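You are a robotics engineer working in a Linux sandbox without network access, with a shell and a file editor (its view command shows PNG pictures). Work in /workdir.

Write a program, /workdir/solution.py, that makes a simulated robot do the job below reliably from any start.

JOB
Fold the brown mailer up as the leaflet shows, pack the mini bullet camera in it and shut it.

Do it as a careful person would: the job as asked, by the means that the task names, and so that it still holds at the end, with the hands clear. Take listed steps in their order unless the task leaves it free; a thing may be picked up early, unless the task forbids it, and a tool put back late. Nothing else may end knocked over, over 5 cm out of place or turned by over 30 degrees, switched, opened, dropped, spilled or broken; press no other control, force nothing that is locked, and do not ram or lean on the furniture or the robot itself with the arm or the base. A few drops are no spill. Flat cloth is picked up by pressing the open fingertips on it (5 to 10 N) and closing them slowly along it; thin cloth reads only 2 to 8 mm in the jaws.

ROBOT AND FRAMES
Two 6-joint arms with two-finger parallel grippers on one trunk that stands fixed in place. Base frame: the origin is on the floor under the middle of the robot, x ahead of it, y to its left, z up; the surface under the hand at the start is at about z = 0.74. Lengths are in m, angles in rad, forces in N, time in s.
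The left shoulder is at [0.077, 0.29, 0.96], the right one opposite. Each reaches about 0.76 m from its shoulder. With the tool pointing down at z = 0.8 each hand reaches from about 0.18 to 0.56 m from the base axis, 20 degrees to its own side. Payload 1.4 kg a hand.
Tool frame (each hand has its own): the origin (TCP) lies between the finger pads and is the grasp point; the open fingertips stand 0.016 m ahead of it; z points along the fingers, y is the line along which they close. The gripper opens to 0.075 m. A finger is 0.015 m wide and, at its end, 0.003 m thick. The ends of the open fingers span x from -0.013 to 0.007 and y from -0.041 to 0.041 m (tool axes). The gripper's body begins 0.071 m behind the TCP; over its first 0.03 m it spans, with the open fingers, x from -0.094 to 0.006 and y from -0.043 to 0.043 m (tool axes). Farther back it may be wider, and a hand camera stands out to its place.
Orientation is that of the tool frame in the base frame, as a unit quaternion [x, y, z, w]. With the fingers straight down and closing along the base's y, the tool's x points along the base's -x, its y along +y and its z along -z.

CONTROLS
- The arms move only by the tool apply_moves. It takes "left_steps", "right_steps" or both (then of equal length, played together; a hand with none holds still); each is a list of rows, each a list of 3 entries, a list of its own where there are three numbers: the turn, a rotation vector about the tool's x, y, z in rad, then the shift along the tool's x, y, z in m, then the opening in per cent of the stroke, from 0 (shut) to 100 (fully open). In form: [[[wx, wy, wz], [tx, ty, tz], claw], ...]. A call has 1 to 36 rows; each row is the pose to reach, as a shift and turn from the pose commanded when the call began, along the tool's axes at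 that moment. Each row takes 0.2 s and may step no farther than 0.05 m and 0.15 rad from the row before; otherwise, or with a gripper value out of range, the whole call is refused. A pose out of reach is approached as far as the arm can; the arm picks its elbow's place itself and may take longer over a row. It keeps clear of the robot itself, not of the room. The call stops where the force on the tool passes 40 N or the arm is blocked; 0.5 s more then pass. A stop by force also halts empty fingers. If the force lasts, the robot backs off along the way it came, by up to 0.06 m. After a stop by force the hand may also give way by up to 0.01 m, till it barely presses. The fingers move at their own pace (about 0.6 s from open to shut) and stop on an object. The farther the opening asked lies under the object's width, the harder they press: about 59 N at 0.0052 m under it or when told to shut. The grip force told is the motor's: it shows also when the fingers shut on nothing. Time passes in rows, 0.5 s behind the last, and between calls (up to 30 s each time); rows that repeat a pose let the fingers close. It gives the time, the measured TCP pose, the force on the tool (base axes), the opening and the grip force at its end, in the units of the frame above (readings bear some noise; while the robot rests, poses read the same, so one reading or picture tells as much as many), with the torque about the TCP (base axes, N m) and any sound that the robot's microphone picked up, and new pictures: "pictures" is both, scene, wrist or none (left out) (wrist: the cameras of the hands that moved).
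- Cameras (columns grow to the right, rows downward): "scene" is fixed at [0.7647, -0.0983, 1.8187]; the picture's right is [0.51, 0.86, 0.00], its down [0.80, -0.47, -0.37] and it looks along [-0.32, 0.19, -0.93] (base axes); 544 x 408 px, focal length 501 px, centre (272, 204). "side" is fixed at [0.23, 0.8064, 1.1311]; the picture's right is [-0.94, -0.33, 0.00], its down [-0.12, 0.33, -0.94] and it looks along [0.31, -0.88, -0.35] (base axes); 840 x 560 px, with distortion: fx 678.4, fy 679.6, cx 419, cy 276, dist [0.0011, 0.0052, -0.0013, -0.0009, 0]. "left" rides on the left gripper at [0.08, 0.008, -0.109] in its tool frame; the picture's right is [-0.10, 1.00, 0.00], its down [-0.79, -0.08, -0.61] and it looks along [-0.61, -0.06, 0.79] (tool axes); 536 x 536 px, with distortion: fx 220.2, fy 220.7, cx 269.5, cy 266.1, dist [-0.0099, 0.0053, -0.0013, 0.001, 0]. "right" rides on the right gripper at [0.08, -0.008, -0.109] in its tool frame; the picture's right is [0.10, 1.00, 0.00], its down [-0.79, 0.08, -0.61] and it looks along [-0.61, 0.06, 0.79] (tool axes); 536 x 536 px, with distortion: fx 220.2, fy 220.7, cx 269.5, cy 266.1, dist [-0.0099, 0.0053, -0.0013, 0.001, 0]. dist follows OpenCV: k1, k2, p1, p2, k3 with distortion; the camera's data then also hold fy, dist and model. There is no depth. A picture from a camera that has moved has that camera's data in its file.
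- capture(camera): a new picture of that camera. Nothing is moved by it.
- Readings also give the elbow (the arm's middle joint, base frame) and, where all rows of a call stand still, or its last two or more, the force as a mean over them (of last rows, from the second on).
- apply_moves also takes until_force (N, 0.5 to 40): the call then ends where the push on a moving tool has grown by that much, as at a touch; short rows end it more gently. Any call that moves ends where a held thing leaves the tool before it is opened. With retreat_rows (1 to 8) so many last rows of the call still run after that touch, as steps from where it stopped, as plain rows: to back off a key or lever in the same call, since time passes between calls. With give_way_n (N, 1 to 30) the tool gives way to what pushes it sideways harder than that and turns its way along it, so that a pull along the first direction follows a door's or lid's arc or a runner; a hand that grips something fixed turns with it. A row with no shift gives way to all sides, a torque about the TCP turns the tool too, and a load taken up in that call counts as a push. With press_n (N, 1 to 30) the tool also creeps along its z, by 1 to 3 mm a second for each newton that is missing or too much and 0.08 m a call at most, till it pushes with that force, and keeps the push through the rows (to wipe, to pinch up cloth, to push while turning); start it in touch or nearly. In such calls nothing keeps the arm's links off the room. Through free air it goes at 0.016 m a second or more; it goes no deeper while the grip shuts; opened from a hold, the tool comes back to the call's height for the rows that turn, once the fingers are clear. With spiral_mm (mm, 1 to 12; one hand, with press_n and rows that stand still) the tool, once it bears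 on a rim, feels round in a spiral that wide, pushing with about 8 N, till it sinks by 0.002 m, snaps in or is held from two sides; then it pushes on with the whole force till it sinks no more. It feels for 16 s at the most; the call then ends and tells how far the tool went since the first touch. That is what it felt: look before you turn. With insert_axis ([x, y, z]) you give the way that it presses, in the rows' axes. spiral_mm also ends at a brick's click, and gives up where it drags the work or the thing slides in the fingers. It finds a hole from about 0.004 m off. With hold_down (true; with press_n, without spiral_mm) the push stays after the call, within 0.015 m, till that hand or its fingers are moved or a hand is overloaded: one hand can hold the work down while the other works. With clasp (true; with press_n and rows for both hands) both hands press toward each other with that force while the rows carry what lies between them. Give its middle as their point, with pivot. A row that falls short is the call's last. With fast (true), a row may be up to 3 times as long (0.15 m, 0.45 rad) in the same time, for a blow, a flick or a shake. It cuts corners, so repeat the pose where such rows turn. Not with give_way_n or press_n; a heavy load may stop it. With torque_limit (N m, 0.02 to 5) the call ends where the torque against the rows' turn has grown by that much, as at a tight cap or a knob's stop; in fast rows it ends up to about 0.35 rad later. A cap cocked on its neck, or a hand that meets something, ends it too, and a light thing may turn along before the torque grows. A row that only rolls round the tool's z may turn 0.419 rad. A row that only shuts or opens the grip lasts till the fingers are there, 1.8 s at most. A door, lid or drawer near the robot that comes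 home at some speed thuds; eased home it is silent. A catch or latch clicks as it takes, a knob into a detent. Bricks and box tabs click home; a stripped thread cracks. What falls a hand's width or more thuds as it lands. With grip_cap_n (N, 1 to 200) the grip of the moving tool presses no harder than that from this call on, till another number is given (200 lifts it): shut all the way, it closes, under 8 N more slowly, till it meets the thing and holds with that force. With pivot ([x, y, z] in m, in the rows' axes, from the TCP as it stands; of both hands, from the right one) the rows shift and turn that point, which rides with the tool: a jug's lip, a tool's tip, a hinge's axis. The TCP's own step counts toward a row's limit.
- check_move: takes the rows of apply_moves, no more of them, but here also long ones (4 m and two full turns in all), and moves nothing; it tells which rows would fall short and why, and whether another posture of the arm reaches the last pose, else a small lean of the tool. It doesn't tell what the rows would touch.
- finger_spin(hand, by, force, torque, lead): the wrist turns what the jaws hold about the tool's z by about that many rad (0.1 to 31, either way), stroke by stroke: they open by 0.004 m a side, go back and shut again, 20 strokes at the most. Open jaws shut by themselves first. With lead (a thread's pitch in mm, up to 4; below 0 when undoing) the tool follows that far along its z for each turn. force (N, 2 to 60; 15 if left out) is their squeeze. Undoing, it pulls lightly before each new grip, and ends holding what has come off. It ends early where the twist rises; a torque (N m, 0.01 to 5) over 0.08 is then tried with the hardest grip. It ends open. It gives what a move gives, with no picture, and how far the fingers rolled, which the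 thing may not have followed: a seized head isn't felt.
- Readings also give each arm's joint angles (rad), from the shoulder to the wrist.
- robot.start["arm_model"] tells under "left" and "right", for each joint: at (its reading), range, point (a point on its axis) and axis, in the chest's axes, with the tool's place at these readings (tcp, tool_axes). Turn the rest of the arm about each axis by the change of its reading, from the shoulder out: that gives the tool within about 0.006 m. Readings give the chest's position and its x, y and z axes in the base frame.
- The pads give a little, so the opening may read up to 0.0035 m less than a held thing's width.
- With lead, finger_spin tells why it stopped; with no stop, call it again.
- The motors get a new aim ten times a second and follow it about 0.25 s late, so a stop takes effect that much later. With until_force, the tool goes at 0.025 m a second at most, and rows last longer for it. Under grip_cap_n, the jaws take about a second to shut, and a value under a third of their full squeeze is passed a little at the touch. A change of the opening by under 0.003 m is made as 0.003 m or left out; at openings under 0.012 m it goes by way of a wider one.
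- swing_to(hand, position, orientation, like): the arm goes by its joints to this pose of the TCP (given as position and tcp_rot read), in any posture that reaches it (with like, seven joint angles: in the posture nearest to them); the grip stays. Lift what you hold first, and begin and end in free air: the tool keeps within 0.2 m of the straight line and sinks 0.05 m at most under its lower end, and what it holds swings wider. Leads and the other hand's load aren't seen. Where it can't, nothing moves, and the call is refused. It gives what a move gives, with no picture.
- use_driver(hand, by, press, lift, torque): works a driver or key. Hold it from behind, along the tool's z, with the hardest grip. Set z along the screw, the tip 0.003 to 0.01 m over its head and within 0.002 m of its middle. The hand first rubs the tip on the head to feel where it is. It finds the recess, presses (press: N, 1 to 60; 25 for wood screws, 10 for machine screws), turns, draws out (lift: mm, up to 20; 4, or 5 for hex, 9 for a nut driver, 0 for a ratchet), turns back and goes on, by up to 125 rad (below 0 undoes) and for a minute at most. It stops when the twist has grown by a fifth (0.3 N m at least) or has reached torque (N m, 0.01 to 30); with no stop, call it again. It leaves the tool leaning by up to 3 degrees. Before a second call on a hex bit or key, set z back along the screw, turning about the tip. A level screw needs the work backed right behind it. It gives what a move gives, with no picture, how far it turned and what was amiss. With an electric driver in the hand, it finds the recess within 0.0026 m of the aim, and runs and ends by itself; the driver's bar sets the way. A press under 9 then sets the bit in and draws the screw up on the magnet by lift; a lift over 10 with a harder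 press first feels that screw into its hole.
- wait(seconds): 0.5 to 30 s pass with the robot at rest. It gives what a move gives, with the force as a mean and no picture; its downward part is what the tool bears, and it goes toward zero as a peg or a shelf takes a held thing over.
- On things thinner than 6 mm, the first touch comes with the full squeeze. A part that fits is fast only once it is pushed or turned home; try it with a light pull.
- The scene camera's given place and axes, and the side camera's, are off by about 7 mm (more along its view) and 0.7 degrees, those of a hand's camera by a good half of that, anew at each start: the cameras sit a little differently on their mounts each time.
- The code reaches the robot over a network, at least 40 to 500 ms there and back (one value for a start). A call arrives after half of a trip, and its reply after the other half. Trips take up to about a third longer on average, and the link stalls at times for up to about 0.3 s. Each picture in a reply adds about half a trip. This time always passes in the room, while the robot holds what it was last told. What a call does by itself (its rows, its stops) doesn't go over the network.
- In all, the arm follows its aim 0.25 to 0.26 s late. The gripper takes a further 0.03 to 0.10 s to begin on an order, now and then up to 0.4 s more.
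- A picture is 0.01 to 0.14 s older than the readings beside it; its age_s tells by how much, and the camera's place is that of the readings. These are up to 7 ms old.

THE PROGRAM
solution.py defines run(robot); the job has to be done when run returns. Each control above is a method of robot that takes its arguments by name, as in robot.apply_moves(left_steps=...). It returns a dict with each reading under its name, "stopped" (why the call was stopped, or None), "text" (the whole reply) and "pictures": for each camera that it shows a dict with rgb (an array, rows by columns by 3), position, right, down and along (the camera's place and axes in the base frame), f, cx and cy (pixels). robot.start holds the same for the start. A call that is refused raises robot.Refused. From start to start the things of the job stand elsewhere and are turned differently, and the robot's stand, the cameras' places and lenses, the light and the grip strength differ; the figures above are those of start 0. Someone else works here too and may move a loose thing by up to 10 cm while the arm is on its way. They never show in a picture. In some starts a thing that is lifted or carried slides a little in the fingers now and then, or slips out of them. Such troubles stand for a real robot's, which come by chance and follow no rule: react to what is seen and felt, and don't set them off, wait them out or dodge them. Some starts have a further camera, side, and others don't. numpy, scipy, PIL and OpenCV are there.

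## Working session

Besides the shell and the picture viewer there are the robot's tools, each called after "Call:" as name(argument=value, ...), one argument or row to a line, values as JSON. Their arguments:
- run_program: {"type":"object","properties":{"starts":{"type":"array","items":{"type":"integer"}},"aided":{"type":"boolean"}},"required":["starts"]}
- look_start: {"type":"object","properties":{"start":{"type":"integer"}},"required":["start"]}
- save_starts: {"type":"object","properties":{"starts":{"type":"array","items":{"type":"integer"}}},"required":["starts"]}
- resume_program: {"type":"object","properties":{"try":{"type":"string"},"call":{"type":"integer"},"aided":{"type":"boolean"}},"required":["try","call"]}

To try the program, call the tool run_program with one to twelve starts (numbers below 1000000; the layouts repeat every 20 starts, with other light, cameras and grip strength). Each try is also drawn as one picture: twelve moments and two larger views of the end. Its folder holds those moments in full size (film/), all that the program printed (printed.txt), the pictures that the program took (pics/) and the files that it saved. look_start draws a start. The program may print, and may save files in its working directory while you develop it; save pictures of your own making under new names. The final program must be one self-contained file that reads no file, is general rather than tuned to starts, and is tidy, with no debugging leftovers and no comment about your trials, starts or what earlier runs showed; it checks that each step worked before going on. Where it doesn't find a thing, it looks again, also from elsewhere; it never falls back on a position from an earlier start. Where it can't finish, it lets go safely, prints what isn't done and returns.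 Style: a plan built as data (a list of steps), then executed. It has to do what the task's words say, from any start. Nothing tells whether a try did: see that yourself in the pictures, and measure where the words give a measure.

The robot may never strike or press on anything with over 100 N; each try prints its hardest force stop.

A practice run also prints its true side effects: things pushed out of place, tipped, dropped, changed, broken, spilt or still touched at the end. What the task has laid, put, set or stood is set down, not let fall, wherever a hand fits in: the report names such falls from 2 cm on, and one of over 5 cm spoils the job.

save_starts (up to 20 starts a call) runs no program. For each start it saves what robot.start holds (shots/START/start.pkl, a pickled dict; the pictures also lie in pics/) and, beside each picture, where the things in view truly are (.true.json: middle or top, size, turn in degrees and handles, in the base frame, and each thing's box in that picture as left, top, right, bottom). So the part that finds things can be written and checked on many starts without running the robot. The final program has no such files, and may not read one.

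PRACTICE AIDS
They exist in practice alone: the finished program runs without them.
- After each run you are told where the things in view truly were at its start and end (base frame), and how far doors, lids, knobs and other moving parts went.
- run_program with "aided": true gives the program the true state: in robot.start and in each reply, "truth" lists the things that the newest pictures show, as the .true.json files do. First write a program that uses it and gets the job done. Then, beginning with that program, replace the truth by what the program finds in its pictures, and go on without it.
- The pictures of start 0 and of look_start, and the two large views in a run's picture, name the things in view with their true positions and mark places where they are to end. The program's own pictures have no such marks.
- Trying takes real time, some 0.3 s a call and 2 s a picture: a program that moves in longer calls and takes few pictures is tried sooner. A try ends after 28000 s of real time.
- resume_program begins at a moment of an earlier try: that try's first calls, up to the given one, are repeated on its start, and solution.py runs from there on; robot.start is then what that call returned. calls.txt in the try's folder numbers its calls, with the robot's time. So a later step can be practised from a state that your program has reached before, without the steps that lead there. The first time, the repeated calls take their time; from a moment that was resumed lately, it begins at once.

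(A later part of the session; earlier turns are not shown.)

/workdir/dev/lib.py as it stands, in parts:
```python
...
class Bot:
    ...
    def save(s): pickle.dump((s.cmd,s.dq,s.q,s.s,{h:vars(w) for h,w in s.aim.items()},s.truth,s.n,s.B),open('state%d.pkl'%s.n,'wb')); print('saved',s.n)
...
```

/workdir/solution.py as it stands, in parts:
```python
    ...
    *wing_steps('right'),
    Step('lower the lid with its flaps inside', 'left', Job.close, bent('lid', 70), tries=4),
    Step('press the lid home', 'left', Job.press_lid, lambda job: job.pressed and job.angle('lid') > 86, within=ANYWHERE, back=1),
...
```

```bash
cd /workdir && cat dev/devjob.py; cat dev/calls.py; cat dev/build.py; for r in 082s41 082s55; do python3 dev/brief.py $r | sed 's/ ERR[^]]*\]/]/g' | awk '/== 19|step 19|^19/{p=1} p' | head -50; done
```

```text
# ================================================================ development wrapper
import pickle,time,traceback,sys
OPT=dict(oracle=False,first=0,last=99,peek=(),split=99,cams=('side',),noside=False)
def short(n): return ''.join(w[0] for w in n.split())
def fmt(v,d=0): return ' '.join('%.*f'%(d,x) for x in np.ravel(v)).replace('-0 ','0 ')
def why(side,ways,around=None):
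    around=around or Obstacles(FURNITURE); o=[]
    for k,p in ways.items():
        Q=np.array([sum(motor_joints(side,g)) for g in p]); M=np.minimum(Q-LOWER,UPPER-Q); i,j=np.unravel_index(M.argmin(),M.shape)
        o.append('%s[%d] j%d%s %.2f r%.0f'%(k,i,j+1,'+' if UPPER[j]-Q[i,j]<Q[i,j]-LOWER[j] else '-',M[i,j],around.room(side,p)))
    return ' | '.join(o)
class Dev:
    out=None
    def __init__(s,r): s.r=r; s.n=0; s.log=[]; s.looks=[]; s.start=r.start; s.Refused=r.Refused; s.truth={}; s.item=None; s.step=-1; s.take(r.start); s.shots=0
    def say(s,*a): print(*a,file=s.out,flush=True)
    def take(s,o):
        for t in o.get('truth',[]):
            n=t['name'].replace('brown mailer ','')
            if n=='brown mailer': s.truth['mailer']=np.array([t['centre'][0]*1e3,t['centre'][1]*1e3,(t['yaw']+270)%360-180]); s.z=t['centre'][2]*1e3
            elif 'now' in t: s.truth[n]=np.array([t['now']]); s.fresh.add(n)
            elif 'camera' in n: s.item=t
    fresh=set(); z=741
    def __getattr__(s,k):
        f=getattr(s.r,k)
        def g(**a):
            s.n+=1; o=f(**a)
            if o.get('pictures') or k=='capture': s.take(o); s.shots+=1
            o2={x:y for x,y in o.items() if x!='pictures'}; o2['shot']=s.shots; o2['pictures']={n:{x:y for x,y in p.items() if x!='rgb'} for n,p in o.get('pictures',{}).items()}
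            s.last=o2; s.log.append(dict(n=s.n,k=k,a=a,o=o2,step=s.step))
            for l in o['text'].split('\n'):
                if any(w in l for w in('click','thud','crack','sound','HIT')): s.say('   heard #%d:'%s.n,l[:100])
            if o.get('stopped'): s.say('   stop #%d:'%s.n,o['stopped'][:100])
            return o
        return g
    def state(s): return ' '.join('%s=%.0f'%(short(n),s.truth[n][0]) for n in CREASES if n in s.truth and abs(s.truth[n][0]-s.shown.get(n,0))>1.5 and not s.shown.update({n:s.truth[n][0]}))+' @'+fmt(s.truth.get('mailer',[]))+(' z%.0f'%s.z if s.z>742.5 else '')
    shown={}
def plain(x):
    if isinstance(x,Aim): return ('Aim',vars(x))
    if isinstance(x,(Arm,Belief)): return (type(x).__name__,plain(vars(x)))
    if isinstance(x,dict): return {k:plain(v) for k,v in x.items()}
    if isinstance(x,list): return [plain(v) for v in x]
    if isinstance(x,tuple) and len(x)==2 and callable(x[1]): return ('hold',(x[0],x[1].__name__))
    return x
def unplain(x):
    if isinstance(x,tuple) and x and isinstance(x[0],str):
        if x[0]=='Aim': return Aim(**x[1])
        if x[0]=='hold': return (x[1][0],globals()[x[1][1]])
        if x[0] in('Arm','Belief'): c=globals()[x[0]]; o=c.__new__(c); vars(o).update(unplain(x[1])); return o
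    if isinstance(x,dict): return {k:unplain(v) for k,v in x.items()}
    if isinstance(x,list): return [unplain(v) for v in x]
    return x
def instrument(job,D):
    E,A=job.eyes,job.arms; look,take,move,item=E.look,E.take,A.move,E.item
    def take2(names):
        D.fresh=set(); D.taken={}
        for n in names:
            v=take([n]); D.taken[n]=(v[0] if v else None,{**{k:x for k,x in A.reading.items() if k not in('truth','text')},**D.last})
        E.views={n:v for n,(v,_) in D.taken.items() if v}; return list(E.views.values())
    def look2(names,slid,bent,*a):
        before=plain(E.belief); t=time.process_time(); ok=True
        try: look(names,slid,bent,*a)
        except Trouble:
            ok=False
            if not OPT['oracle']: raise
        finally:
            b=E.belief; T=D.truth; err={n:b[n][0]-T[n][0] for n in CREASES if n in T and n in D.fresh}; bad={n:e for n,e in err.items() if abs(e)>3}
            D.looks.append(dict(step=D.step,n=D.n,before=before,after=plain(b),slid=slid,bent=bent,truth=dict(T),fresh=set(D.fresh),item=D.item,readings={n:r for n,(v,r) in D.taken.items()}))
            D.say('  L%d #%d %s q%.2f %.0fs |'%(len(D.looks)-1,D.n,''.join(n[0] for n in names),agreement(b,list(E.views.values()))[1] if E.views else 1,time.process_time()-t),D.state() if T else ' '.join('%s=%.0f'%(short(n),b[n][0]) for n in CREASES if abs(b[n][0])>3)+' @'+fmt(b['mailer']),
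                  ('| d '+fmt(b['mailer']-T['mailer'])+' '+' '.join('%s%+.0f'%(short(n),e) for n,e in bad.items())) if T else '','' if ok else 'UNCLEAR')
            if OPT['oracle']:
                for n,e in bad.items():
                    if abs(e)>5: E.belief=E.belief.changed(n,T[n]); E.belief.loosen(n,2)
                if np.abs(b['mailer']-T['mailer']).max()>22: E.belief=E.belief.changed('mailer',T['mailer']); D.say('   POSE FIXED')
    def item2(*a):
        F=item(*a); t=D.item
        D.looks.append(dict(step=D.step,n=D.n,after=plain(E.belief),item=t,args=a,readings={n:r for n,(v,r) in D.taken.items()}))
        D.say('  I%d item'%(len(D.looks)-1),None if F is None else fmt([*F[:2,3],heading(F)]),'true',t and fmt([*np.multiply(t['centre'],1e3),t['yaw']])); return F
    def move2(side,path,*a,**k):
        if D.step in OPT['peek'] and len(path)>OPT['split']:
            n=OPT['split']
            for i in range(0,len(path),n): move2(side,path[i:i+n],*a,**{**k,**({'rest':0} if i+n<len(path) else {})})
            return
        move(side,path,*a,**k)
        if D.step in OPT['peek'] and k.get('pace')!=45:
            for c in OPT['cams']: D.capture(camera=side if c=='hand' else c)
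            I=inverse(job.mailer.frame); T=I@A.tool(side); C=I@A.arm[side].aim.tool; r=A.reading
            D.say('    #%d %s'%(D.n,side[0]),'tip',fmt(place(T,TIP)),'err',fmt(place(T,TIP)-place(C,TIP)),'F',fmt(I[:3,:3]@r.get(side+'_mean force',r[side+'_contact_force'])),'w%.0f g%.0f |'%(A.width(side),r[side+'_grip_force']),D.state())
    E.take,E.look,E.item,A.move=take2,look2,item2,move2
    rec=job.recover
    def rec2():
        D.say('   RECOVER #%d'%D.n,repr(sys.exc_info()[1])[9:150]); rec()
    job.recover=rec2
    def wrap(i,step):
        def done(j):
            if D.step!=i and D.out:
                pickle.dump(plain(dict(n=D.n,step=i,truth=D.truth,belief=E.belief,fixed=E.fixed,arm=A.arm,job={k:v for k,v in vars(j).items() if k not in('arms','eyes') and not callable(v)})),open('state_%d_%d.pkl'%(i,D.n),'wb'))
            if D.step!=i: D.say('S%d #%d %s'%(i,D.n,step.goal))
            D.step=i; return step.done(j)
        def act(j,h):
            try: step.act(j,h)
            except Exception as e:
                if i==0: D.say('   TROUBLE #%d'%D.n,repr(e)[:200])
                raise
        return replace(step,done=done,act=act)
    return [wrap(i,s) for i,s in enumerate(PLAN)]
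def run(robot):
    D=Dev(robot); D.out=open('dev.txt','w'); job=Job(D); first=OPT['first']
    if OPT['noside']: job.eyes.fixed=['scene']
    if STATE:
        st=unplain(pickle.loads(STATE)); D.n=st['n']; D.truth=st['truth']; job.eyes.belief=st['belief']; job.eyes.fixed=st['fixed']; job.arms.arm=st['arm']; vars(job).update(st['job']); first=OPT['first'] or st['step']
    plan=instrument(job,D); plan=[s if i>=first else replace(s,done=lambda j,s=s:D.step<0 or s.done(j)) for i,s in enumerate(plan)][:OPT['last']+1]
    try:
        left=execute(job,plan)
        if 'experiment' in globals(): experiment(job,D)
        D.say('END',[s.goal for s in left][:1]); print('left',[s.goal for s in left][:1]); job.back_off()
    except Exception: D.say(traceback.format_exc()[-900:]); print('exception at step',D.step)
    finally: pickle.dump(dict(calls=D.log,looks=D.looks),open('log.pkl','wb'))
def mark(j,D,i=99):
    pickle.dump(plain(dict(n=D.n,step=i,truth=D.truth,belief=j.eyes.belief,fixed=j.eyes.fixed,arm=j.arms.arm,job={k:v for k,v in vars(j).items() if k not in('arms','eyes') and not callable(v)})),open('state_%d_%d.pkl'%(i,D.n),'wb')); D.say('MARK',D.n)
def tell(job,D,side,tag,cam='side'):
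    D.capture(camera=side if cam=='hand' else cam); A=job.arms; I=inverse(job.mailer.frame); T=I@A.tool(side); C=I@A.arm[side].aim.tool; r=A.reading
    D.say('    #%d %s'%(D.n,tag),'tip',fmt(place(T,TIP)),'err',fmt(place(T,TIP)-place(C,TIP)),'F',fmt(I[:3,:3]@r[side+'_contact_force']),'w%.1f g%.0f |'%(A.width(side),r[side+'_grip_force']),fmt([D.truth[f'{side} {n}'] for n in SIDE_CREASES],1),D.state())
"""calls.py run first last: the readings of these calls, in the mailer's frame as last believed"""
exec(open('/workdir/dev/p.py').read())
L=load(sys.argv[1]); a,z=int(sys.argv[2]),int(sys.argv[3])
for c in L['calls']:
    if a<=c['n']<=z and c['k']!='capture':
        b=unplain([l for l in L['looks'] if l['n']<c['n']][-1]['after']); I=inverse(b.mailer.frame); o=c['o']
        h='left' if 'left_steps' in c['a'] or c['a'].get('hand')=='left' else 'right'; T=I@chain(h,b.arm_joints(h,o))[0]; w=o[h+'_width']*1e3
        print('#%d'%c['n'],h[0],c['k'][:2],'rows',len(c['a'].get(h+'_steps',[])),'tips',fmt(place(T,TIP+(0,w/2,0)),1),'/',fmt(place(T,TIP-(0,w/2,0)),1),'w%.1f g%.0f'%(w,o[h+'_grip_force']),'F',fmt(I[:3,:3]@o[h+'_contact_force']),o['stopped'] or '')
"""build.py ["key=value, ..."] [state.pkl] [experiment.py]: makes a dev solution.py;  build.py final: the tidy one"""
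import sys,glob,py_compile,pickle
src='\n\n'.join(open(f).read() for f in sorted(glob.glob('/workdir/src/*.py')))
if sys.argv[1:]!=['final']:
    st=[open(a,'rb').read() for a in sys.argv[2:] if a.endswith('.pkl')]; st=st[0] if st else None
    if st: print('resume at call',pickle.loads(st)['n'])
    src+='\n\n'+open('/workdir/dev/devjob.py').read()+'\nOPT.update(dict(%s))\nSTATE=%r\n'%(sys.argv[1] if len(sys.argv)>1 else '',st)
    src+=''.join(open(a).read() for a in sys.argv[2:] if a.endswith('.py'))
open('/workdir/solution.py','w').write(src)
py_compile.compile('/workdir/solution.py',doraise=True)
```

```bash
cd /workdir && for r in 082_start41 082_start47 082_start55 082_start58 080_start44; do echo "=== $r"; awk '/^S19 /{p=1} p' runs/$r/dev.txt | head -28 | cut -c1-170; done
```

```text
=== 082_start41
S19 #512 bend the tuck flap
  L65 #516 ssr q0.95 0s |  @436 8 2 | d -11 0 -0  
  L66 #523 ssl q0.97 0s |  @436 12 1 | d -11 0 0  
  L67 #528 ssl q0.89 0s |  @436 12 1 | d -11 0 0  
  L68 #539 sslr q0.98 1s | l=-4 tf=53 @438 12 1 | d -12 0 -0  
S20 #539 bend the left lid wing
  L69 #544 ssl q0.98 0s |  @438 12 1 | d -12 0 0  
  L70 #555 sslr q0.97 1s | l=-2 llw=48 @439 11 0 | d -12 1 1  
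S21 #555 crease the left lid wing square
  L71 #559 ssl q0.83 0s |  @439 11 0 | d -12 0 1  
  L72 #568 sslr q0.86 1s | l=-4 llw=88 @439 11 1 | d -12 0 0  
S22 #568 bend the right lid wing
  L73 #576 ssl q0.95 0s |  @438 11 1 | d -12 1 -0  
  L74 #583 ssr q0.95 0s | liw=96 @438 7 1 | d -12 1 0  
  L75 #588 ssr q0.94 0s |  @438 7 1 | d -12 1 -0  
  L76 #599 sslr q0.95 1s | tf=49 rlw=48 @438 7 1 | d -12 0 -0  
S23 #599 crease the right lid wing square
  L77 #603 ssr q0.92 0s | l=-2 @438 7 1 | d -12 0 -0  
  L78 #612 sslr q0.95 1s | rlw=87 @438 7 1 | d -13 1 -0 llw+3 
S24 #612 lower the lid with its flaps inside
  L79 #618 ssl q0.96 0s | lwt=84 @438 7 1 | d -12 1 -0  
  L80 #624 ssr q0.98 1s | bw=91 l=44 tf=71 @437 7 1 | d -11 1 0  
  L81 #628 ssr q0.98 0s |  @437 7 1 | d -12 0 -0  
  L82 #635 ssl q0.94 0s |  @437 7 1 | d -11 0 -0  
  L83 #662 sslr q0.99 2s | fw=90 l=51 tf=42 @459 7 -12 | d -13 0 1  
  L84 #667 ssl q0.98 0s | tf=45 @458 -2 -9 | d -13 2 0  
  L85 #679 sslr q0.91 3s | tf=51 @493 -43 -20 | d -12 1 1 tf-3 
  L86 #683 ssl q0.88 0s | bw=89 l=48 tf=56 @500 -51 -21 | d -11 1 -0 l+5 tf-12 
=== 082_start47
S19 #441 bend the tuck flap
  L55 #445 ssr q0.98 0s |  @411 22 -4 | d -5 -6 -1  
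  L56 #452 ssl q0.97 0s |  @410 26 -4 | d -4 -6 -1  
  L57 #457 ssl q0.97 0s |  @410 26 -4 | d -4 -6 -1  
  L58 #468 sslr q0.98 1s | l=-3 tf=53 @411 26 -4 | d -4 -7 -2 rlw-3 
S20 #468 bend the left lid wing
  L59 #472 ssl q0.98 0s |  @412 26 -4 | d -4 -6 -2  
  L60 #483 sslr q0.98 1s | tf=48 llw=48 @412 26 -4 | d -4 -7 -2  
S21 #483 crease the left lid wing square
  L61 #488 ssl q0.95 0s |  @412 26 -4 | d -4 -7 -1  
  L62 #497 sslr q0.99 1s | llw=85 @412 25 -4 | d -4 -6 -1  
S22 #497 bend the right lid wing
  L63 #504 ssl q0.98 0s |  @412 26 -4 | d -5 -7 -1  
  L64 #511 ssr q0.98 0s | liw=97 @411 22 -4 | d -4 -7 -1  
  L65 #515 ssr q0.97 0s |  @411 22 -4 | d -4 -7 -1  
  L66 #526 sslr q0.97 1s | rlw=48 @412 22 -4 | d -5 -6 -1 llw+3 
S23 #526 crease the right lid wing square
  L67 #530 ssr q0.96 0s |  @412 22 -4 | d -5 -7 -1 llw+3 
  L68 #539 sslr q0.97 1s | rlw=85 @412 22 -4 | d -5 -7 -1 llw+3 
S24 #539 lower the lid with its flaps inside
  L69 #546 ssl q0.99 0s | lwt=83 @411 22 -4 | d -4 -7 -1 lwt+3 
  L70 #552 ssr q0.98 1s | bw=91 l=45 tf=72 llw=88 rlw=88 @411 22 -4 | d -4 -6 -1 lwt+3 
  L71 #557 ssr q0.98 0s |  @411 22 -4 | d -5 -7 -1 lwt+3 
  L72 #564 ssl q0.97 0s | rwt=91 riw=90 @411 22 -4 | d -5 -7 -1 lwt+3 rwt-5 riw+4 
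  L73 #589 sslr q0.99 2s | fw=91 l=53 tf=44 rwt=93 riw=86 @428 21 -13 | d -5 -7 -1 lwt+3 rwt-7 riw+8 
  L74 #594 ssl q0.92 0s | tf=45 @427 15 -11 | d -5 -6 -1 l+5 lwt+3 rwt-7 riw+8 
  L75 #606 sslr q0.98 3s | tf=52 @463 -31 -24 | d -6 -7 -1 lwt+3 rwt-7 riw+8 
  L76 #611 ssl q0.98 0s | bw=89 l=49 tf=58 @469 -39 -24 | d -6 -7 -2 tf-4 lwt+3 rwt-7 riw+8 
=== 082_start55
S19 #415 bend the tuck flap
  L54 #419 ssr q0.94 0s |  @419 6 -1 | d -4 3 -0  
  L55 #426 ssl q0.98 0s |  @419 10 -2 | d -4 3 1  
  L56 #431 ssl q0.98 0s |  @419 10 -2 | d -4 3 1  
  L57 #442 sslr q0.98 1s | l=-4 tf=53 @421 10 -2 | d -5 3 0  
S20 #442 bend the left lid wing
  L58 #446 ssl q0.98 0s |  @421 10 -2 | d -4 3 0  
  L59 #457 sslr q0.97 1s | tf=51 llw=48 @422 9 -2 | d -5 3 -0  
S21 #457 crease the left lid wing square
  L60 #461 ssl q0.96 0s |  @422 9 -2 | d -5 3 0  
  L61 #470 sslr q0.97 1s | llw=85 @422 9 -2 | d -5 3 0  
S22 #470 bend the right lid wing
  L62 #477 ssl q0.98 0s |  @422 9 -2 | d -5 3 0  
  L63 #484 ssr q0.98 0s | liw=95 @421 7 -2 | d -5 3 0  
  L64 #488 ssr q0.97 0s |  @421 7 -2 | d -5 3 0  
  L65 #499 sslr q0.96 1s | tf=46 rlw=49 @422 7 -2 | d -5 3 1  
S23 #499 crease the right lid wing square
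  L66 #503 ssr q0.92 0s |  @422 7 -2 | d -5 3 0  
  L67 #512 sslr q0.97 1s | rlw=85 @422 7 -2 | d -5 3 0  
S24 #512 lower the lid with its flaps inside
  L68 #518 ssl q0.99 0s | lwt=84 @422 7 -2 | d -5 3 1  
  L69 #524 ssr q0.98 1s | fw=89 bw=91 l=43 tf=76 llw=88 rlw=88 @422 7 -2 | d -5 3 1  
  L70 #528 ssr q0.98 0s |  @422 7 -2 | d -5 3 1  
  L71 #536 ssl q0.96 0s | tf=74 @422 7 -2 | d -5 2 1 rlw-4 
  L72 #560 sslr q0.99 2s | l=91 tf=88 @437 7 -10 | d -5 3 1 l-3 
S25 #560 press the lid home
  L73 #564 ssl q0.98 0s |  @437 7 -10 | d -5 3 1 l-4 rlw-3 
  L74 #572 sslr q0.99 1s |  @437 7 -10 | d -5 3 1 l-4 rlw-3 
=== 082_start58
S19 #430 bend the tuck flap
  L57 #434 ssr q0.94 0s |  @412 22 -5 | d -2 7 1 rlw-3 
  L58 #441 ssl q0.97 0s |  @411 27 -5 | d -1 7 0 rlw-3 
  L59 #446 ssl q0.95 0s |  @411 27 -5 | d -1 7 0 rlw-3 
  L60 #457 sslr q0.93 1s | l=-3 tf=53 @413 27 -6 | d -2 7 1  
S20 #457 bend the left lid wing
  L61 #461 ssl q0.96 0s |  @413 27 -6 | d -2 7 1  
  L62 #472 sslr q0.94 1s | llw=48 @413 26 -6 | d -2 7 1  
S21 #472 crease the left lid wing square
  L63 #476 ssl q0.92 0s |  @413 26 -6 | d -2 8 1  
  L64 #485 sslr q0.97 1s | llw=87 @413 26 -6 | d -2 8 1  
S22 #485 bend the right lid wing
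  L65 #493 ssl q0.97 0s |  @413 27 -6 | d -2 6 1  
  L66 #500 ssr q0.98 0s | liw=97 @412 24 -6 | d -2 6 1  
  L67 #505 ssr q0.97 0s |  @412 24 -6 | d -2 7 1 llw+3 
  L68 #516 sslr q0.94 1s | tf=44 rlw=48 @412 24 -6 | d -2 6 1 llw+3 
S23 #516 crease the right lid wing square
  L69 #520 ssr q0.90 0s |  @412 24 -6 | d -2 6 1 llw+4 
  L70 #529 sslr q0.95 1s | rlw=90 @412 24 -6 | d -2 6 1 llw+3 
S24 #529 lower the lid with its flaps inside
  L71 #535 ssl q0.99 0s | lwt=83 @412 24 -6 | d -1 6 1  
  L72 #541 ssr q0.98 1s | bw=91 l=41 tf=78 @412 24 -6 | d -1 6 1  
  L73 #545 ssr q0.98 0s |  @412 24 -6 | d -1 6 1  
  L74 #552 ssl q0.94 0s |  @412 24 -6 | d -1 6 1  
  L75 #581 sslr q0.99 2s | l=91 tf=89 llw=89 rwt=93 riw=86 @420 24 -10 | d -3 7 1 l+4 tf-6 rwt-7 riw+7 
S25 #581 press the lid home
  L76 #586 ssl q0.95 0s |  @420 24 -10 | d -2 6 1 l+4 tf-6 rwt-7 riw+7 
  L77 #594 sslr q0.99 1s |  @420 24 -10 | d -2 7 1 l+4 tf-6 rwt-7 riw+7 
=== 080_start44
S19 #424 bend the left lid wing
  L55 #428 ssl q0.93 0s |  @398 22 -7 | d 4 -1 -0 lwt-9 liw-8 rfe-5 rbe-5 rwt-5 riw+11 
  L56 #432 ssl q0.92 0s |  @398 22 -7 | d 4 -1 -0 lwt-7 liw-9 rfe-5 rbe-5 rwt-5 riw+11 
  L57 #441 sslr q0.99 1s | llw=91 @396 24 -5 | d 4 -2 -1 lwt-5 liw-10 rfe-5 rbe-5 rwt-5 riw+11 
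S20 #441 bend the right lid wing
  L58 #448 ssl q0.97 0s |  @396 24 -6 | d 4 -2 0 lfe-10 lwt-5 liw-10 rfe-5 rbe-5 rwt-6 riw+12 
  L59 #461 sslr q0.97 0s | fw=91 @418 22 -1 | d 4 -1 -1 lfe-10 lbe-11 lwt-6 liw-10 rfe-7 rwt-5 riw+12 
  L60 #465 ssl q0.99 0s |  @418 22 -1 | d 4 -2 -1 lfe-6 lbe-6 lwt-7 liw-10 rfe-7 rwt-7 riw+14 
  L61 #472 ssr q0.98 0s | liw=98 @418 20 -1 | d 4 -2 -1 lfe-6 lbe-7 lwt-7 liw-11 rwt-6 riw+14 
  L62 #476 ssr q0.96 0s |  @418 20 -1 | d 3 -2 -1 lfe-6 lbe-7 lwt-7 liw-12 rbe-9 rwt-6 riw+13 
  L63 #485 sslr q0.98 1s | rlw=17 @417 20 -2 | d 4 -2 -0 lfe-5 lwt-6 liw-13 rbe-9 rwt-4 riw+11 
  L64 #489 ssr q0.92 0s | rlw=5 @417 20 -2 | d 4 -2 0 fw+3 lfe-5 lwt-5 liw-13 rbe-10 rwt-4 riw+11 rlw+12 
  L65 #498 sslr q0.97 1s | l=-1 rlw=87 @417 20 -2 | d 4 -2 -0 lfe-3 lwt-4 liw-13 rbe-11 riw+9 
S21 #498 lower the lid with its flaps inside
  L66 #505 ssl q0.98 0s | lwt=82 @417 20 -2 | d 5 -2 0 lfe-3 lwt-4 liw-13 rbe-11 rwt-3 riw+11 
  L67 #511 ssr q0.98 1s | bw=91 l=37 tf=82 @417 20 -2 | d 5 -2 0 lwt-4 liw-14 rfe-9 rbe-9 rwt-3 riw+11 
  L68 #515 ssr q0.98 0s |  @417 20 -2 | d 5 -2 0 lwt-4 liw-14 rfe-10 rwt-3 riw+11 
  L69 #522 ssl q0.96 0s |  @417 20 -2 | d 5 -2 0 lwt-3 liw-14 rfe-10 rwt-5 riw+11 
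  L70 #552 sslr q0.99 1s | l=91 tf=89 rwt=91 riw=90 @419 20 -2 | d 4 -2 -1 l+10 tf-9 lwt-4 liw-14 rfe-10 rwt-12 riw+18 
S22 #552 press the lid home
END []
```

```bash
cd /workdir && python3 dev/build.py "oracle=False,first=24,last=24,peek=(24,),split=1,cams=('side',)" runs/082_start41/state_24_612.pkl && sed -i "s/Step('lower the lid with its flaps inside', 'left', Job.close, bent('lid', 70), tries=4)/Step('lower the lid with its flaps inside', 'left', Job.close, bent('lid', 70), tries=1)/" solution.py && grep -n "lower the lid" solution.py
```

```text
resume at call 612
1715:    Step('lower the lid with its flaps inside', 'left', Job.close, bent('lid', 70), tries=1),
```

Call:
resume_program(
  try="082_start41",
  call=612,
  aided=true,
)

```text
start 41: the program ran to its end; ended at 978 s after 152 calls; force stops 2, the hardest at 41 N; side effects: none; picture: runs/083_start41/film.png
truly, at the start (base frame, m): brown mailer middle [0.338, 0.14, 0.741], turned -128.0 degrees; mini bullet camera middle [0.376, -0.235, 0.761], turned -69.0 degrees; brown mailer inside top [0.341, 0.138, 0.743], turned -128.0 degrees; brown mailer right back ear middle [0.333, 0.001, 0.741], turned to 0.0 degrees (shut 90.0, open 0.0); brown mailer left outer wall middle [0.413, 0.237, 0.741], turned to -0.0 degrees (shut 90.0, open 0.0); brown mailer right lid wing middle [0.406, -0.042, 0.741], turned to 0.0 degrees (shut 90.0, open 0.0); brown mailer front wall middle [0.273, 0.191, 0.741], turned to 0.0 degrees (shut 90.0, open 0.0); brown mailer back wall middle [0.404, 0.09, 0.741], turned to -0.0 degrees (shut 90.0, open 0.0); brown mailer left front ear middle [0.343, 0.28, 0.741], turned to -0.0 degrees (shut 90.0, open 0.0); brown mailer left back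 ear middle [0.472, 0.18, 0.741], turned to 0.0 degrees (shut 90.0, open 0.0); brown mailer left wall top middle [0.433, 0.263, 0.741], turned to 0.0 degrees (shut 90.0, open 0.0); brown mailer right inner wall middle [0.224, -0.007, 0.741], turned to 0.0 degrees (shut 90.0, open 0.0); brown mailer right wall top middle [0.243, 0.018, 0.741], turned to 0.0 degrees (shut 90.0, open 0.0); brown mailer right outer wall middle [0.263, 0.043, 0.741], turned to -0.0 degrees (shut 90.0, open 0.0); brown mailer left inner wall middle [0.452, 0.288, 0.741], turned to 0.0 degrees (shut 90.0, open 0.0); brown mailer lid middle [0.468, 0.04, 0.741], turned to -0.0 degrees (shut 90.0, open 0.0)
truly, at the end (base frame, m): brown mailer middle [0.456, 0.007, 0.741], turned -100.0 degrees; mini bullet camera middle [0.46, 0.003, 0.764], turned -17.0 degrees; brown mailer inside top [0.46, 0.006, 0.743], turned -100.0 degrees; brown mailer left lid wing middle [0.468, 0.089, 0.815], turned to 87.9 degrees (shut 90.0, open 0.0); brown mailer left wall top middle [0.471, 0.096, 0.8], turned to 83.5 degrees (shut 90.0, open 0.0); brown mailer right wall top middle [0.441, -0.082, 0.8], turned to 85.5 degrees (shut 90.0, open 0.0); brown mailer right lid wing middle [0.44, -0.074, 0.815], turned to 87.9 degrees (shut 90.0, open 0.0); brown mailer left outer wall middle [0.471, 0.099, 0.771], turned to 89.6 degrees (shut 90.0, open 0.0); brown mailer right outer wall middle [0.441, -0.085, 0.771], turned to 89.5 degrees (shut 90.0, open 0.0); brown mailer left inner wall middle [0.47, 0.092, 0.772], turned to 95.7 degrees (shut 90.0, open 0.0); brown mailer right inner wall middle [0.442, -0.078, 0.772], turned to 93.8 degrees (shut 90.0, open 0.0); brown mailer tuck flap middle [0.401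, 0.016, 0.859], turned to 45.6 degrees (shut 90.0, open 0.0); brown mailer front wall middle [0.403, 0.016, 0.77], turned to 90.7 degrees (shut 90.0, open 0.0); brown mailer lid middle [0.467, 0.005, 0.831], turned to 51.9 degrees (shut 90.0, open 0.0); brown mailer back wall middle [0.509, -0.002, 0.771], turned to 90.9 degrees (shut 90.0, open 0.0); mailer leaflet middle [0.712, 0.035, 0.873], turned -92.0 degrees
truly, parts that move: brown mailer right back ear turns from 90 (shut) to 0 (open) degrees: 0 at the start, 0 to 159.6 on the way, 89.5 at the end; brown mailer left outer wall turns from 90 (shut) to 0 (open) degrees: -0 at the start, -1.6 to 90.3 on the way, 89.6 at the end; brown mailer right lid wing turns from 90 (shut) to 0 (open) degrees: 0 at the start, 0 to 160.9 on the way, 87.9 at the end; brown mailer front wall turns from 90 (shut) to 0 (open) degrees: 0 at the start, 0 to 151.7 on the way, 90.7 at the end; brown mailer back wall turns from 90 (shut) to 0 (open) degrees: -0 at the start, -0 to 130.2 on the way, 90.9 at the end; brown mailer left front ear turns from 90 (shut) to 0 (open) degrees: -0 at the start, -46.6 to 150.1 on the way, 89.5 at the end; brown mailer left back ear turns from 90 (shut) to 0 (open) degrees: 0 at the start, 0 to 154.4 on the way, 89.5 at the end; brown mailer left wall top turns from 90 (shut) to 0 (open) degrees: 0 at the start, 0 to 91.9 on the way, 83.5 at the end
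left ['lower the lid with its flaps inside']
```

```bash
cd /workdir && cut -c1-150 runs/083_start41/dev.txt; ls runs/083_start41/pics | wc -l; ls runs/083_start41/pics | tail -70 | tr '\n' ' '
```

```text
S24 #612 lower the lid with its flaps inside
    #625 l tip -12 92 28 err 5 -2 2 F -3 1 2 w9 g52 | fw=89 bw=90 l=-3 tf=49 lfe=90 lbe=90 low=90 lwt=84 liw=96 llw=88 rfe=90 rbe=90 row=90 rwt=85 riw
    #627 l tip -13 92 28 err 4 -2 2 F -1 0 1 w40 g0 |  @438 7 1
    #629 l tip -38 95 82 err -1 1 -1 F 1 -1 -1 w40 g0 |  @437 7 1
  L0 #647 ssl q0.96 0s |  @437 7 1 | d -11 1 -0  
    #649 l tip 61 30 221 err 0 0 1 F 0 -1 -0 w55 g0 |  @437 7 1
    #651 l tip 59 31 187 err -3 1 -8 F 1 -1 0 w55 g0 | l=1 tf=56 @437 7 1
    #653 l tip 39 33 175 err 6 3 -2 F 5 1 3 w57 g0 | l=12 tf=60 @437 7 1
    #655 l tip 20 33 162 err 7 3 1 F 4 0 4 w58 g0 | l=22 tf=68 @437 7 1
    #657 l tip 1 33 145 err 3 3 2 F -4 1 3 w54 g0 | l=33 tf=72 @438 7 1
    #659 l tip -10 33 132 err -1 3 4 F -2 2 3 w54 g0 | l=42 @438 7 1
  L1 #662 ssr q0.98 1s |  @438 7 1 | d -12 1 0  
  L2 #673 ssr q0.98 0s |  @438 7 1 | d -13 0 -0  
    #675 r tip 8 -115 82 err 0 1 -2 F -1 0 -2 w8 g0 |  @438 7 1
    #677 r tip 8 -91 70 err 0 0 -1 F 1 -1 1 w8 g0 |  @438 7 1
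    #679 r tip 9 -91 61 err 1 0 5 F 1 1 3 w8 g0 | rlw=89 @438 7 1
    #681 r tip 8 -91 57 err 0 0 -1 F -1 -2 18 w7 g0 | tf=70 @438 7 1
  L3 #684 ssl q0.92 0s |  @438 7 1 | d -12 0 -0  
    #686 l tip -20 35 115 err -8 5 -2 F -2 -1 4 w48 g1 | l=53 tf=76 @438 7 1
    #688 l tip -19 35 116 err -6 5 -1 F -1 0 3 w48 g2 |  @438 7 1
    #690 l tip -17 35 116 err -5 5 -2 F -2 1 2 w48 g2 | tf=80 @438 7 1
    #692 l tip -17 36 110 err -4 6 1 F -5 3 4 w41 g2 | l=57 tf=91 @440 7 -1
    #694 l tip -18 34 108 err -5 4 -1 F -6 5 5 w41 g2 |  @440 7 -1
    #696 l tip -16 34 106 err -3 4 -3 F -6 5 3 w41 g3 | l=60 tf=95 @440 7 -1
    #698 l tip -3 27 102 err 6 -3 -3 F -1 -2 3 w35 g2 | tf=97 @456 7 -9
    #700 l tip -4 26 103 err 5 -4 -2 F -5 2 1 w35 g2 |  @456 7 -9
    #702 l tip -4 26 108 err 5 -4 4 F -3 2 1 w35 g1 | l=57 tf=92 @456 7 -9
    #704 l tip -4 25 107 err 4 -5 5 F -1 -1 4 w29 g2 | tf=100 @456 7 -9
    #706 l tip -4 26 107 err 4 -4 6 F -5 4 3 w29 g2 |  @456 7 -9
    #708 l tip -5 26 106 err 3 -4 4 F -5 4 3 w29 g2 |  @456 7 -9
    #710 l tip -9 27 99 err 4 -3 7 F -2 -1 4 w29 g2 | l=64 tf=97 @456 7 -9
    #712 l tip -9 27 98 err 3 -3 6 F -4 -1 6 w29 g2 |  @456 7 -9
    #714 l tip -9 27 97 err 3 -3 5 F -4 -2 8 w29 g2 |  @456 7 -9
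    #716 l tip -10 27 94 err 6 -3 13 F -4 1 12 w34 g7 | bw=88 @456 7 -9
    #718 l tip -10 27 93 err 6 -3 12 F -4 0 13 w33 g7 |  @456 7 -9
    #720 l tip -10 27 93 err 5 -3 12 F -6 2 12 w33 g8 |  @456 7 -9
    #722 l tip -22 33 63 err -2 3 -8 F -1 0 4 w37 g1 | fw=91 bw=91 l=84 tf=69 @456 7 -10
    #724 l tip -22 32 63 err -2 2 -8 F 0 2 -0 w37 g1 | tf=68 @456 7 -10
    #726 l tip -23 32 65 err -3 2 -7 F -1 1 -1 w37 g0 | tf=65 @456 7 -10
    #728 l tip -28 31 66 err 1 1 -3 F -1 2 2 w47 g1 | l=81 tf=56 @456 7 -10
    #730 l tip -39 30 70 err 4 0 -1 F -2 3 1 w70 g1 |  @456 7 -10
    #732 l tip -39 30 64 err 5 0 5 F -1 3 4 w70 g0 | l=86 tf=52 @456 7 -10
    #734 l tip -40 30 62 err 5 0 3 F -1 1 9 w70 g0 | tf=46 @456 7 -10
    #736 l tip -39 30 64 err 6 0 5 F -3 2 2 w70 g0 |  @456 7 -10
    #738 l tip -41 33 107 err 3 3 -2 F 0 0 -2 w70 g0 | l=62 @456 7 -10
    #750 r tip 10 -91 61 err 2 0 -1 F -1 0 -1 w8 g0 | l=52 @456 7 -10
    #752 r tip 7 -116 81 err -1 0 -3 F 3 1 -0 w8 g0 |  @456 7 -10
  L4 #764 sslr q0.99 3s |  @456 7 -10 | d -13 1 1  
END ['lower the lid with its flaps inside']
118
738_side.json 738_side.png 739_left.json 739_left.png 741_side.json 741_side.png 743_side.json 743_side.png 745_side.json 745_side.png 747_side.json 747_side.png 749_side.json 749_side.png 751_side.json 751_side.png 753_side.json 753_side.png 755_side.json 755_side.png 757_side.json 757_side.png 759_side.json 759_side.png 761_side.json 761_side.png 763_side.json 763_side.png 765_side.json 765_side.png 767_side.json 767_side.png 769_side.json 769_side.png 771_side.json 771_side.png 773_side.json 773_side.png 775_side.json 775_side.png 777_side.json 777_side.png 779_side.json 779_side.png 781_side.json 781_side.png 783_side.json 783_side.png 785_side.json 785_side.png 787_side.json 787_side.png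 789_side.json 789_side.png 791_side.json 791_side.png 793_side.json 793_side.png 806_side.json 806_side.png 808_side.json 808_side.png 817_scene.json 817_scene.png 818_side.json 818_side.png 819_left.json 819_left.png 820_right.json 820_right.png 
```

```bash
cd /workdir && cat dev/mont.py; ls runs/083_start41/pics | head -60 | grep png | tr '\n' ' '
```

```text
import sys
from PIL import Image, ImageDraw
def mont(files,out,cols=3,scale=1.0,gamma=0.8):
    ims=[]
    for f in files:
        im=Image.open(f).convert('RGB').point(lambda v:255*(v/255)**gamma)
        if scale!=1: im=im.resize((int(im.width*scale),int(im.height*scale)),Image.LANCZOS)
        ImageDraw.Draw(im).text((4,4),f.split('/')[-1],fill=(255,255,0)); ims.append(im)
    w=max(i.width for i in ims);h=max(i.height for i in ims)
    cols=min(cols,len(ims))
    W=Image.new('RGB',(w*cols,h*((len(ims)+cols-1)//cols)))
    for i,im in enumerate(ims): W.paste(im,((i%cols)*w,(i//cols)*h))
    W.save(out)
if __name__=='__main__': mont(sys.argv[3:],'/workdir/dev/m.png',int(sys.argv[1]),float(sys.argv[2]))
666_right.png 680_side.png 682_side.png 684_side.png 700_scene.png 701_side.png 702_left.png 704_side.png 706_side.png 708_side.png 710_side.png 712_side.png 714_side.png 715_scene.png 716_side.png 717_right.png 726_scene.png 727_side.png 728_right.png 730_side.png 732_side.png 734_side.png 736_side.png 737_scene.png 738_side.png 739_left.png 741_side.png 743_side.png 745_side.png 747_side.png 
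```

```bash
cd /workdir && cat > dev/crop.py <<'E'
"""crop.py run x0 y0 x1 y1 cols scale names... -> dev/m.png"""
import sys
from PIL import Image, ImageDraw
run=sys.argv[1]; box=tuple(map(int,sys.argv[2:6])); cols=int(sys.argv[6]); sc=float(sys.argv[7]); ims=[]
for n in sys.argv[8:]:
    im=Image.open('/workdir/runs/%s/pics/%s.png'%(run,n if '_' in n else n+'_side')).convert('RGB').crop(box).point(lambda v:255*(v/255)**.8)
    im=im.resize((int(im.width*sc),int(im.height*sc)),Image.LANCZOS); ImageDraw.Draw(im).text((4,4),n,fill=(255,255,0)); ims.append(im)
w,h=ims[0].size; W=Image.new('RGB',(w*min(cols,len(ims)),h*((len(ims)+cols-1)//cols)))
for i,im in enumerate(ims): W.paste(im,((i%cols)*w,(i//cols)*h))
W.save('/workdir/dev/m.png')
E
python3 dev/crop.py 083_start41 0 0 840 560 1 1 741
```

```text
(no output)
```

View /workdir/dev/m.png

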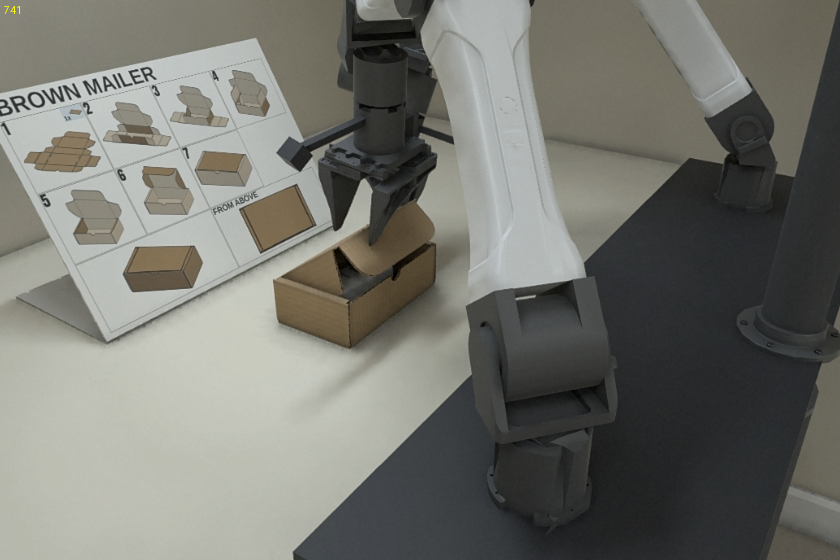

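```bash
cd /workdir && python3 dev/crop.py 083_start41 250 150 470 360 4 1.6 714 741 747 751 753 757 759 765 771 777 783 789
```

```text
(no output)
```

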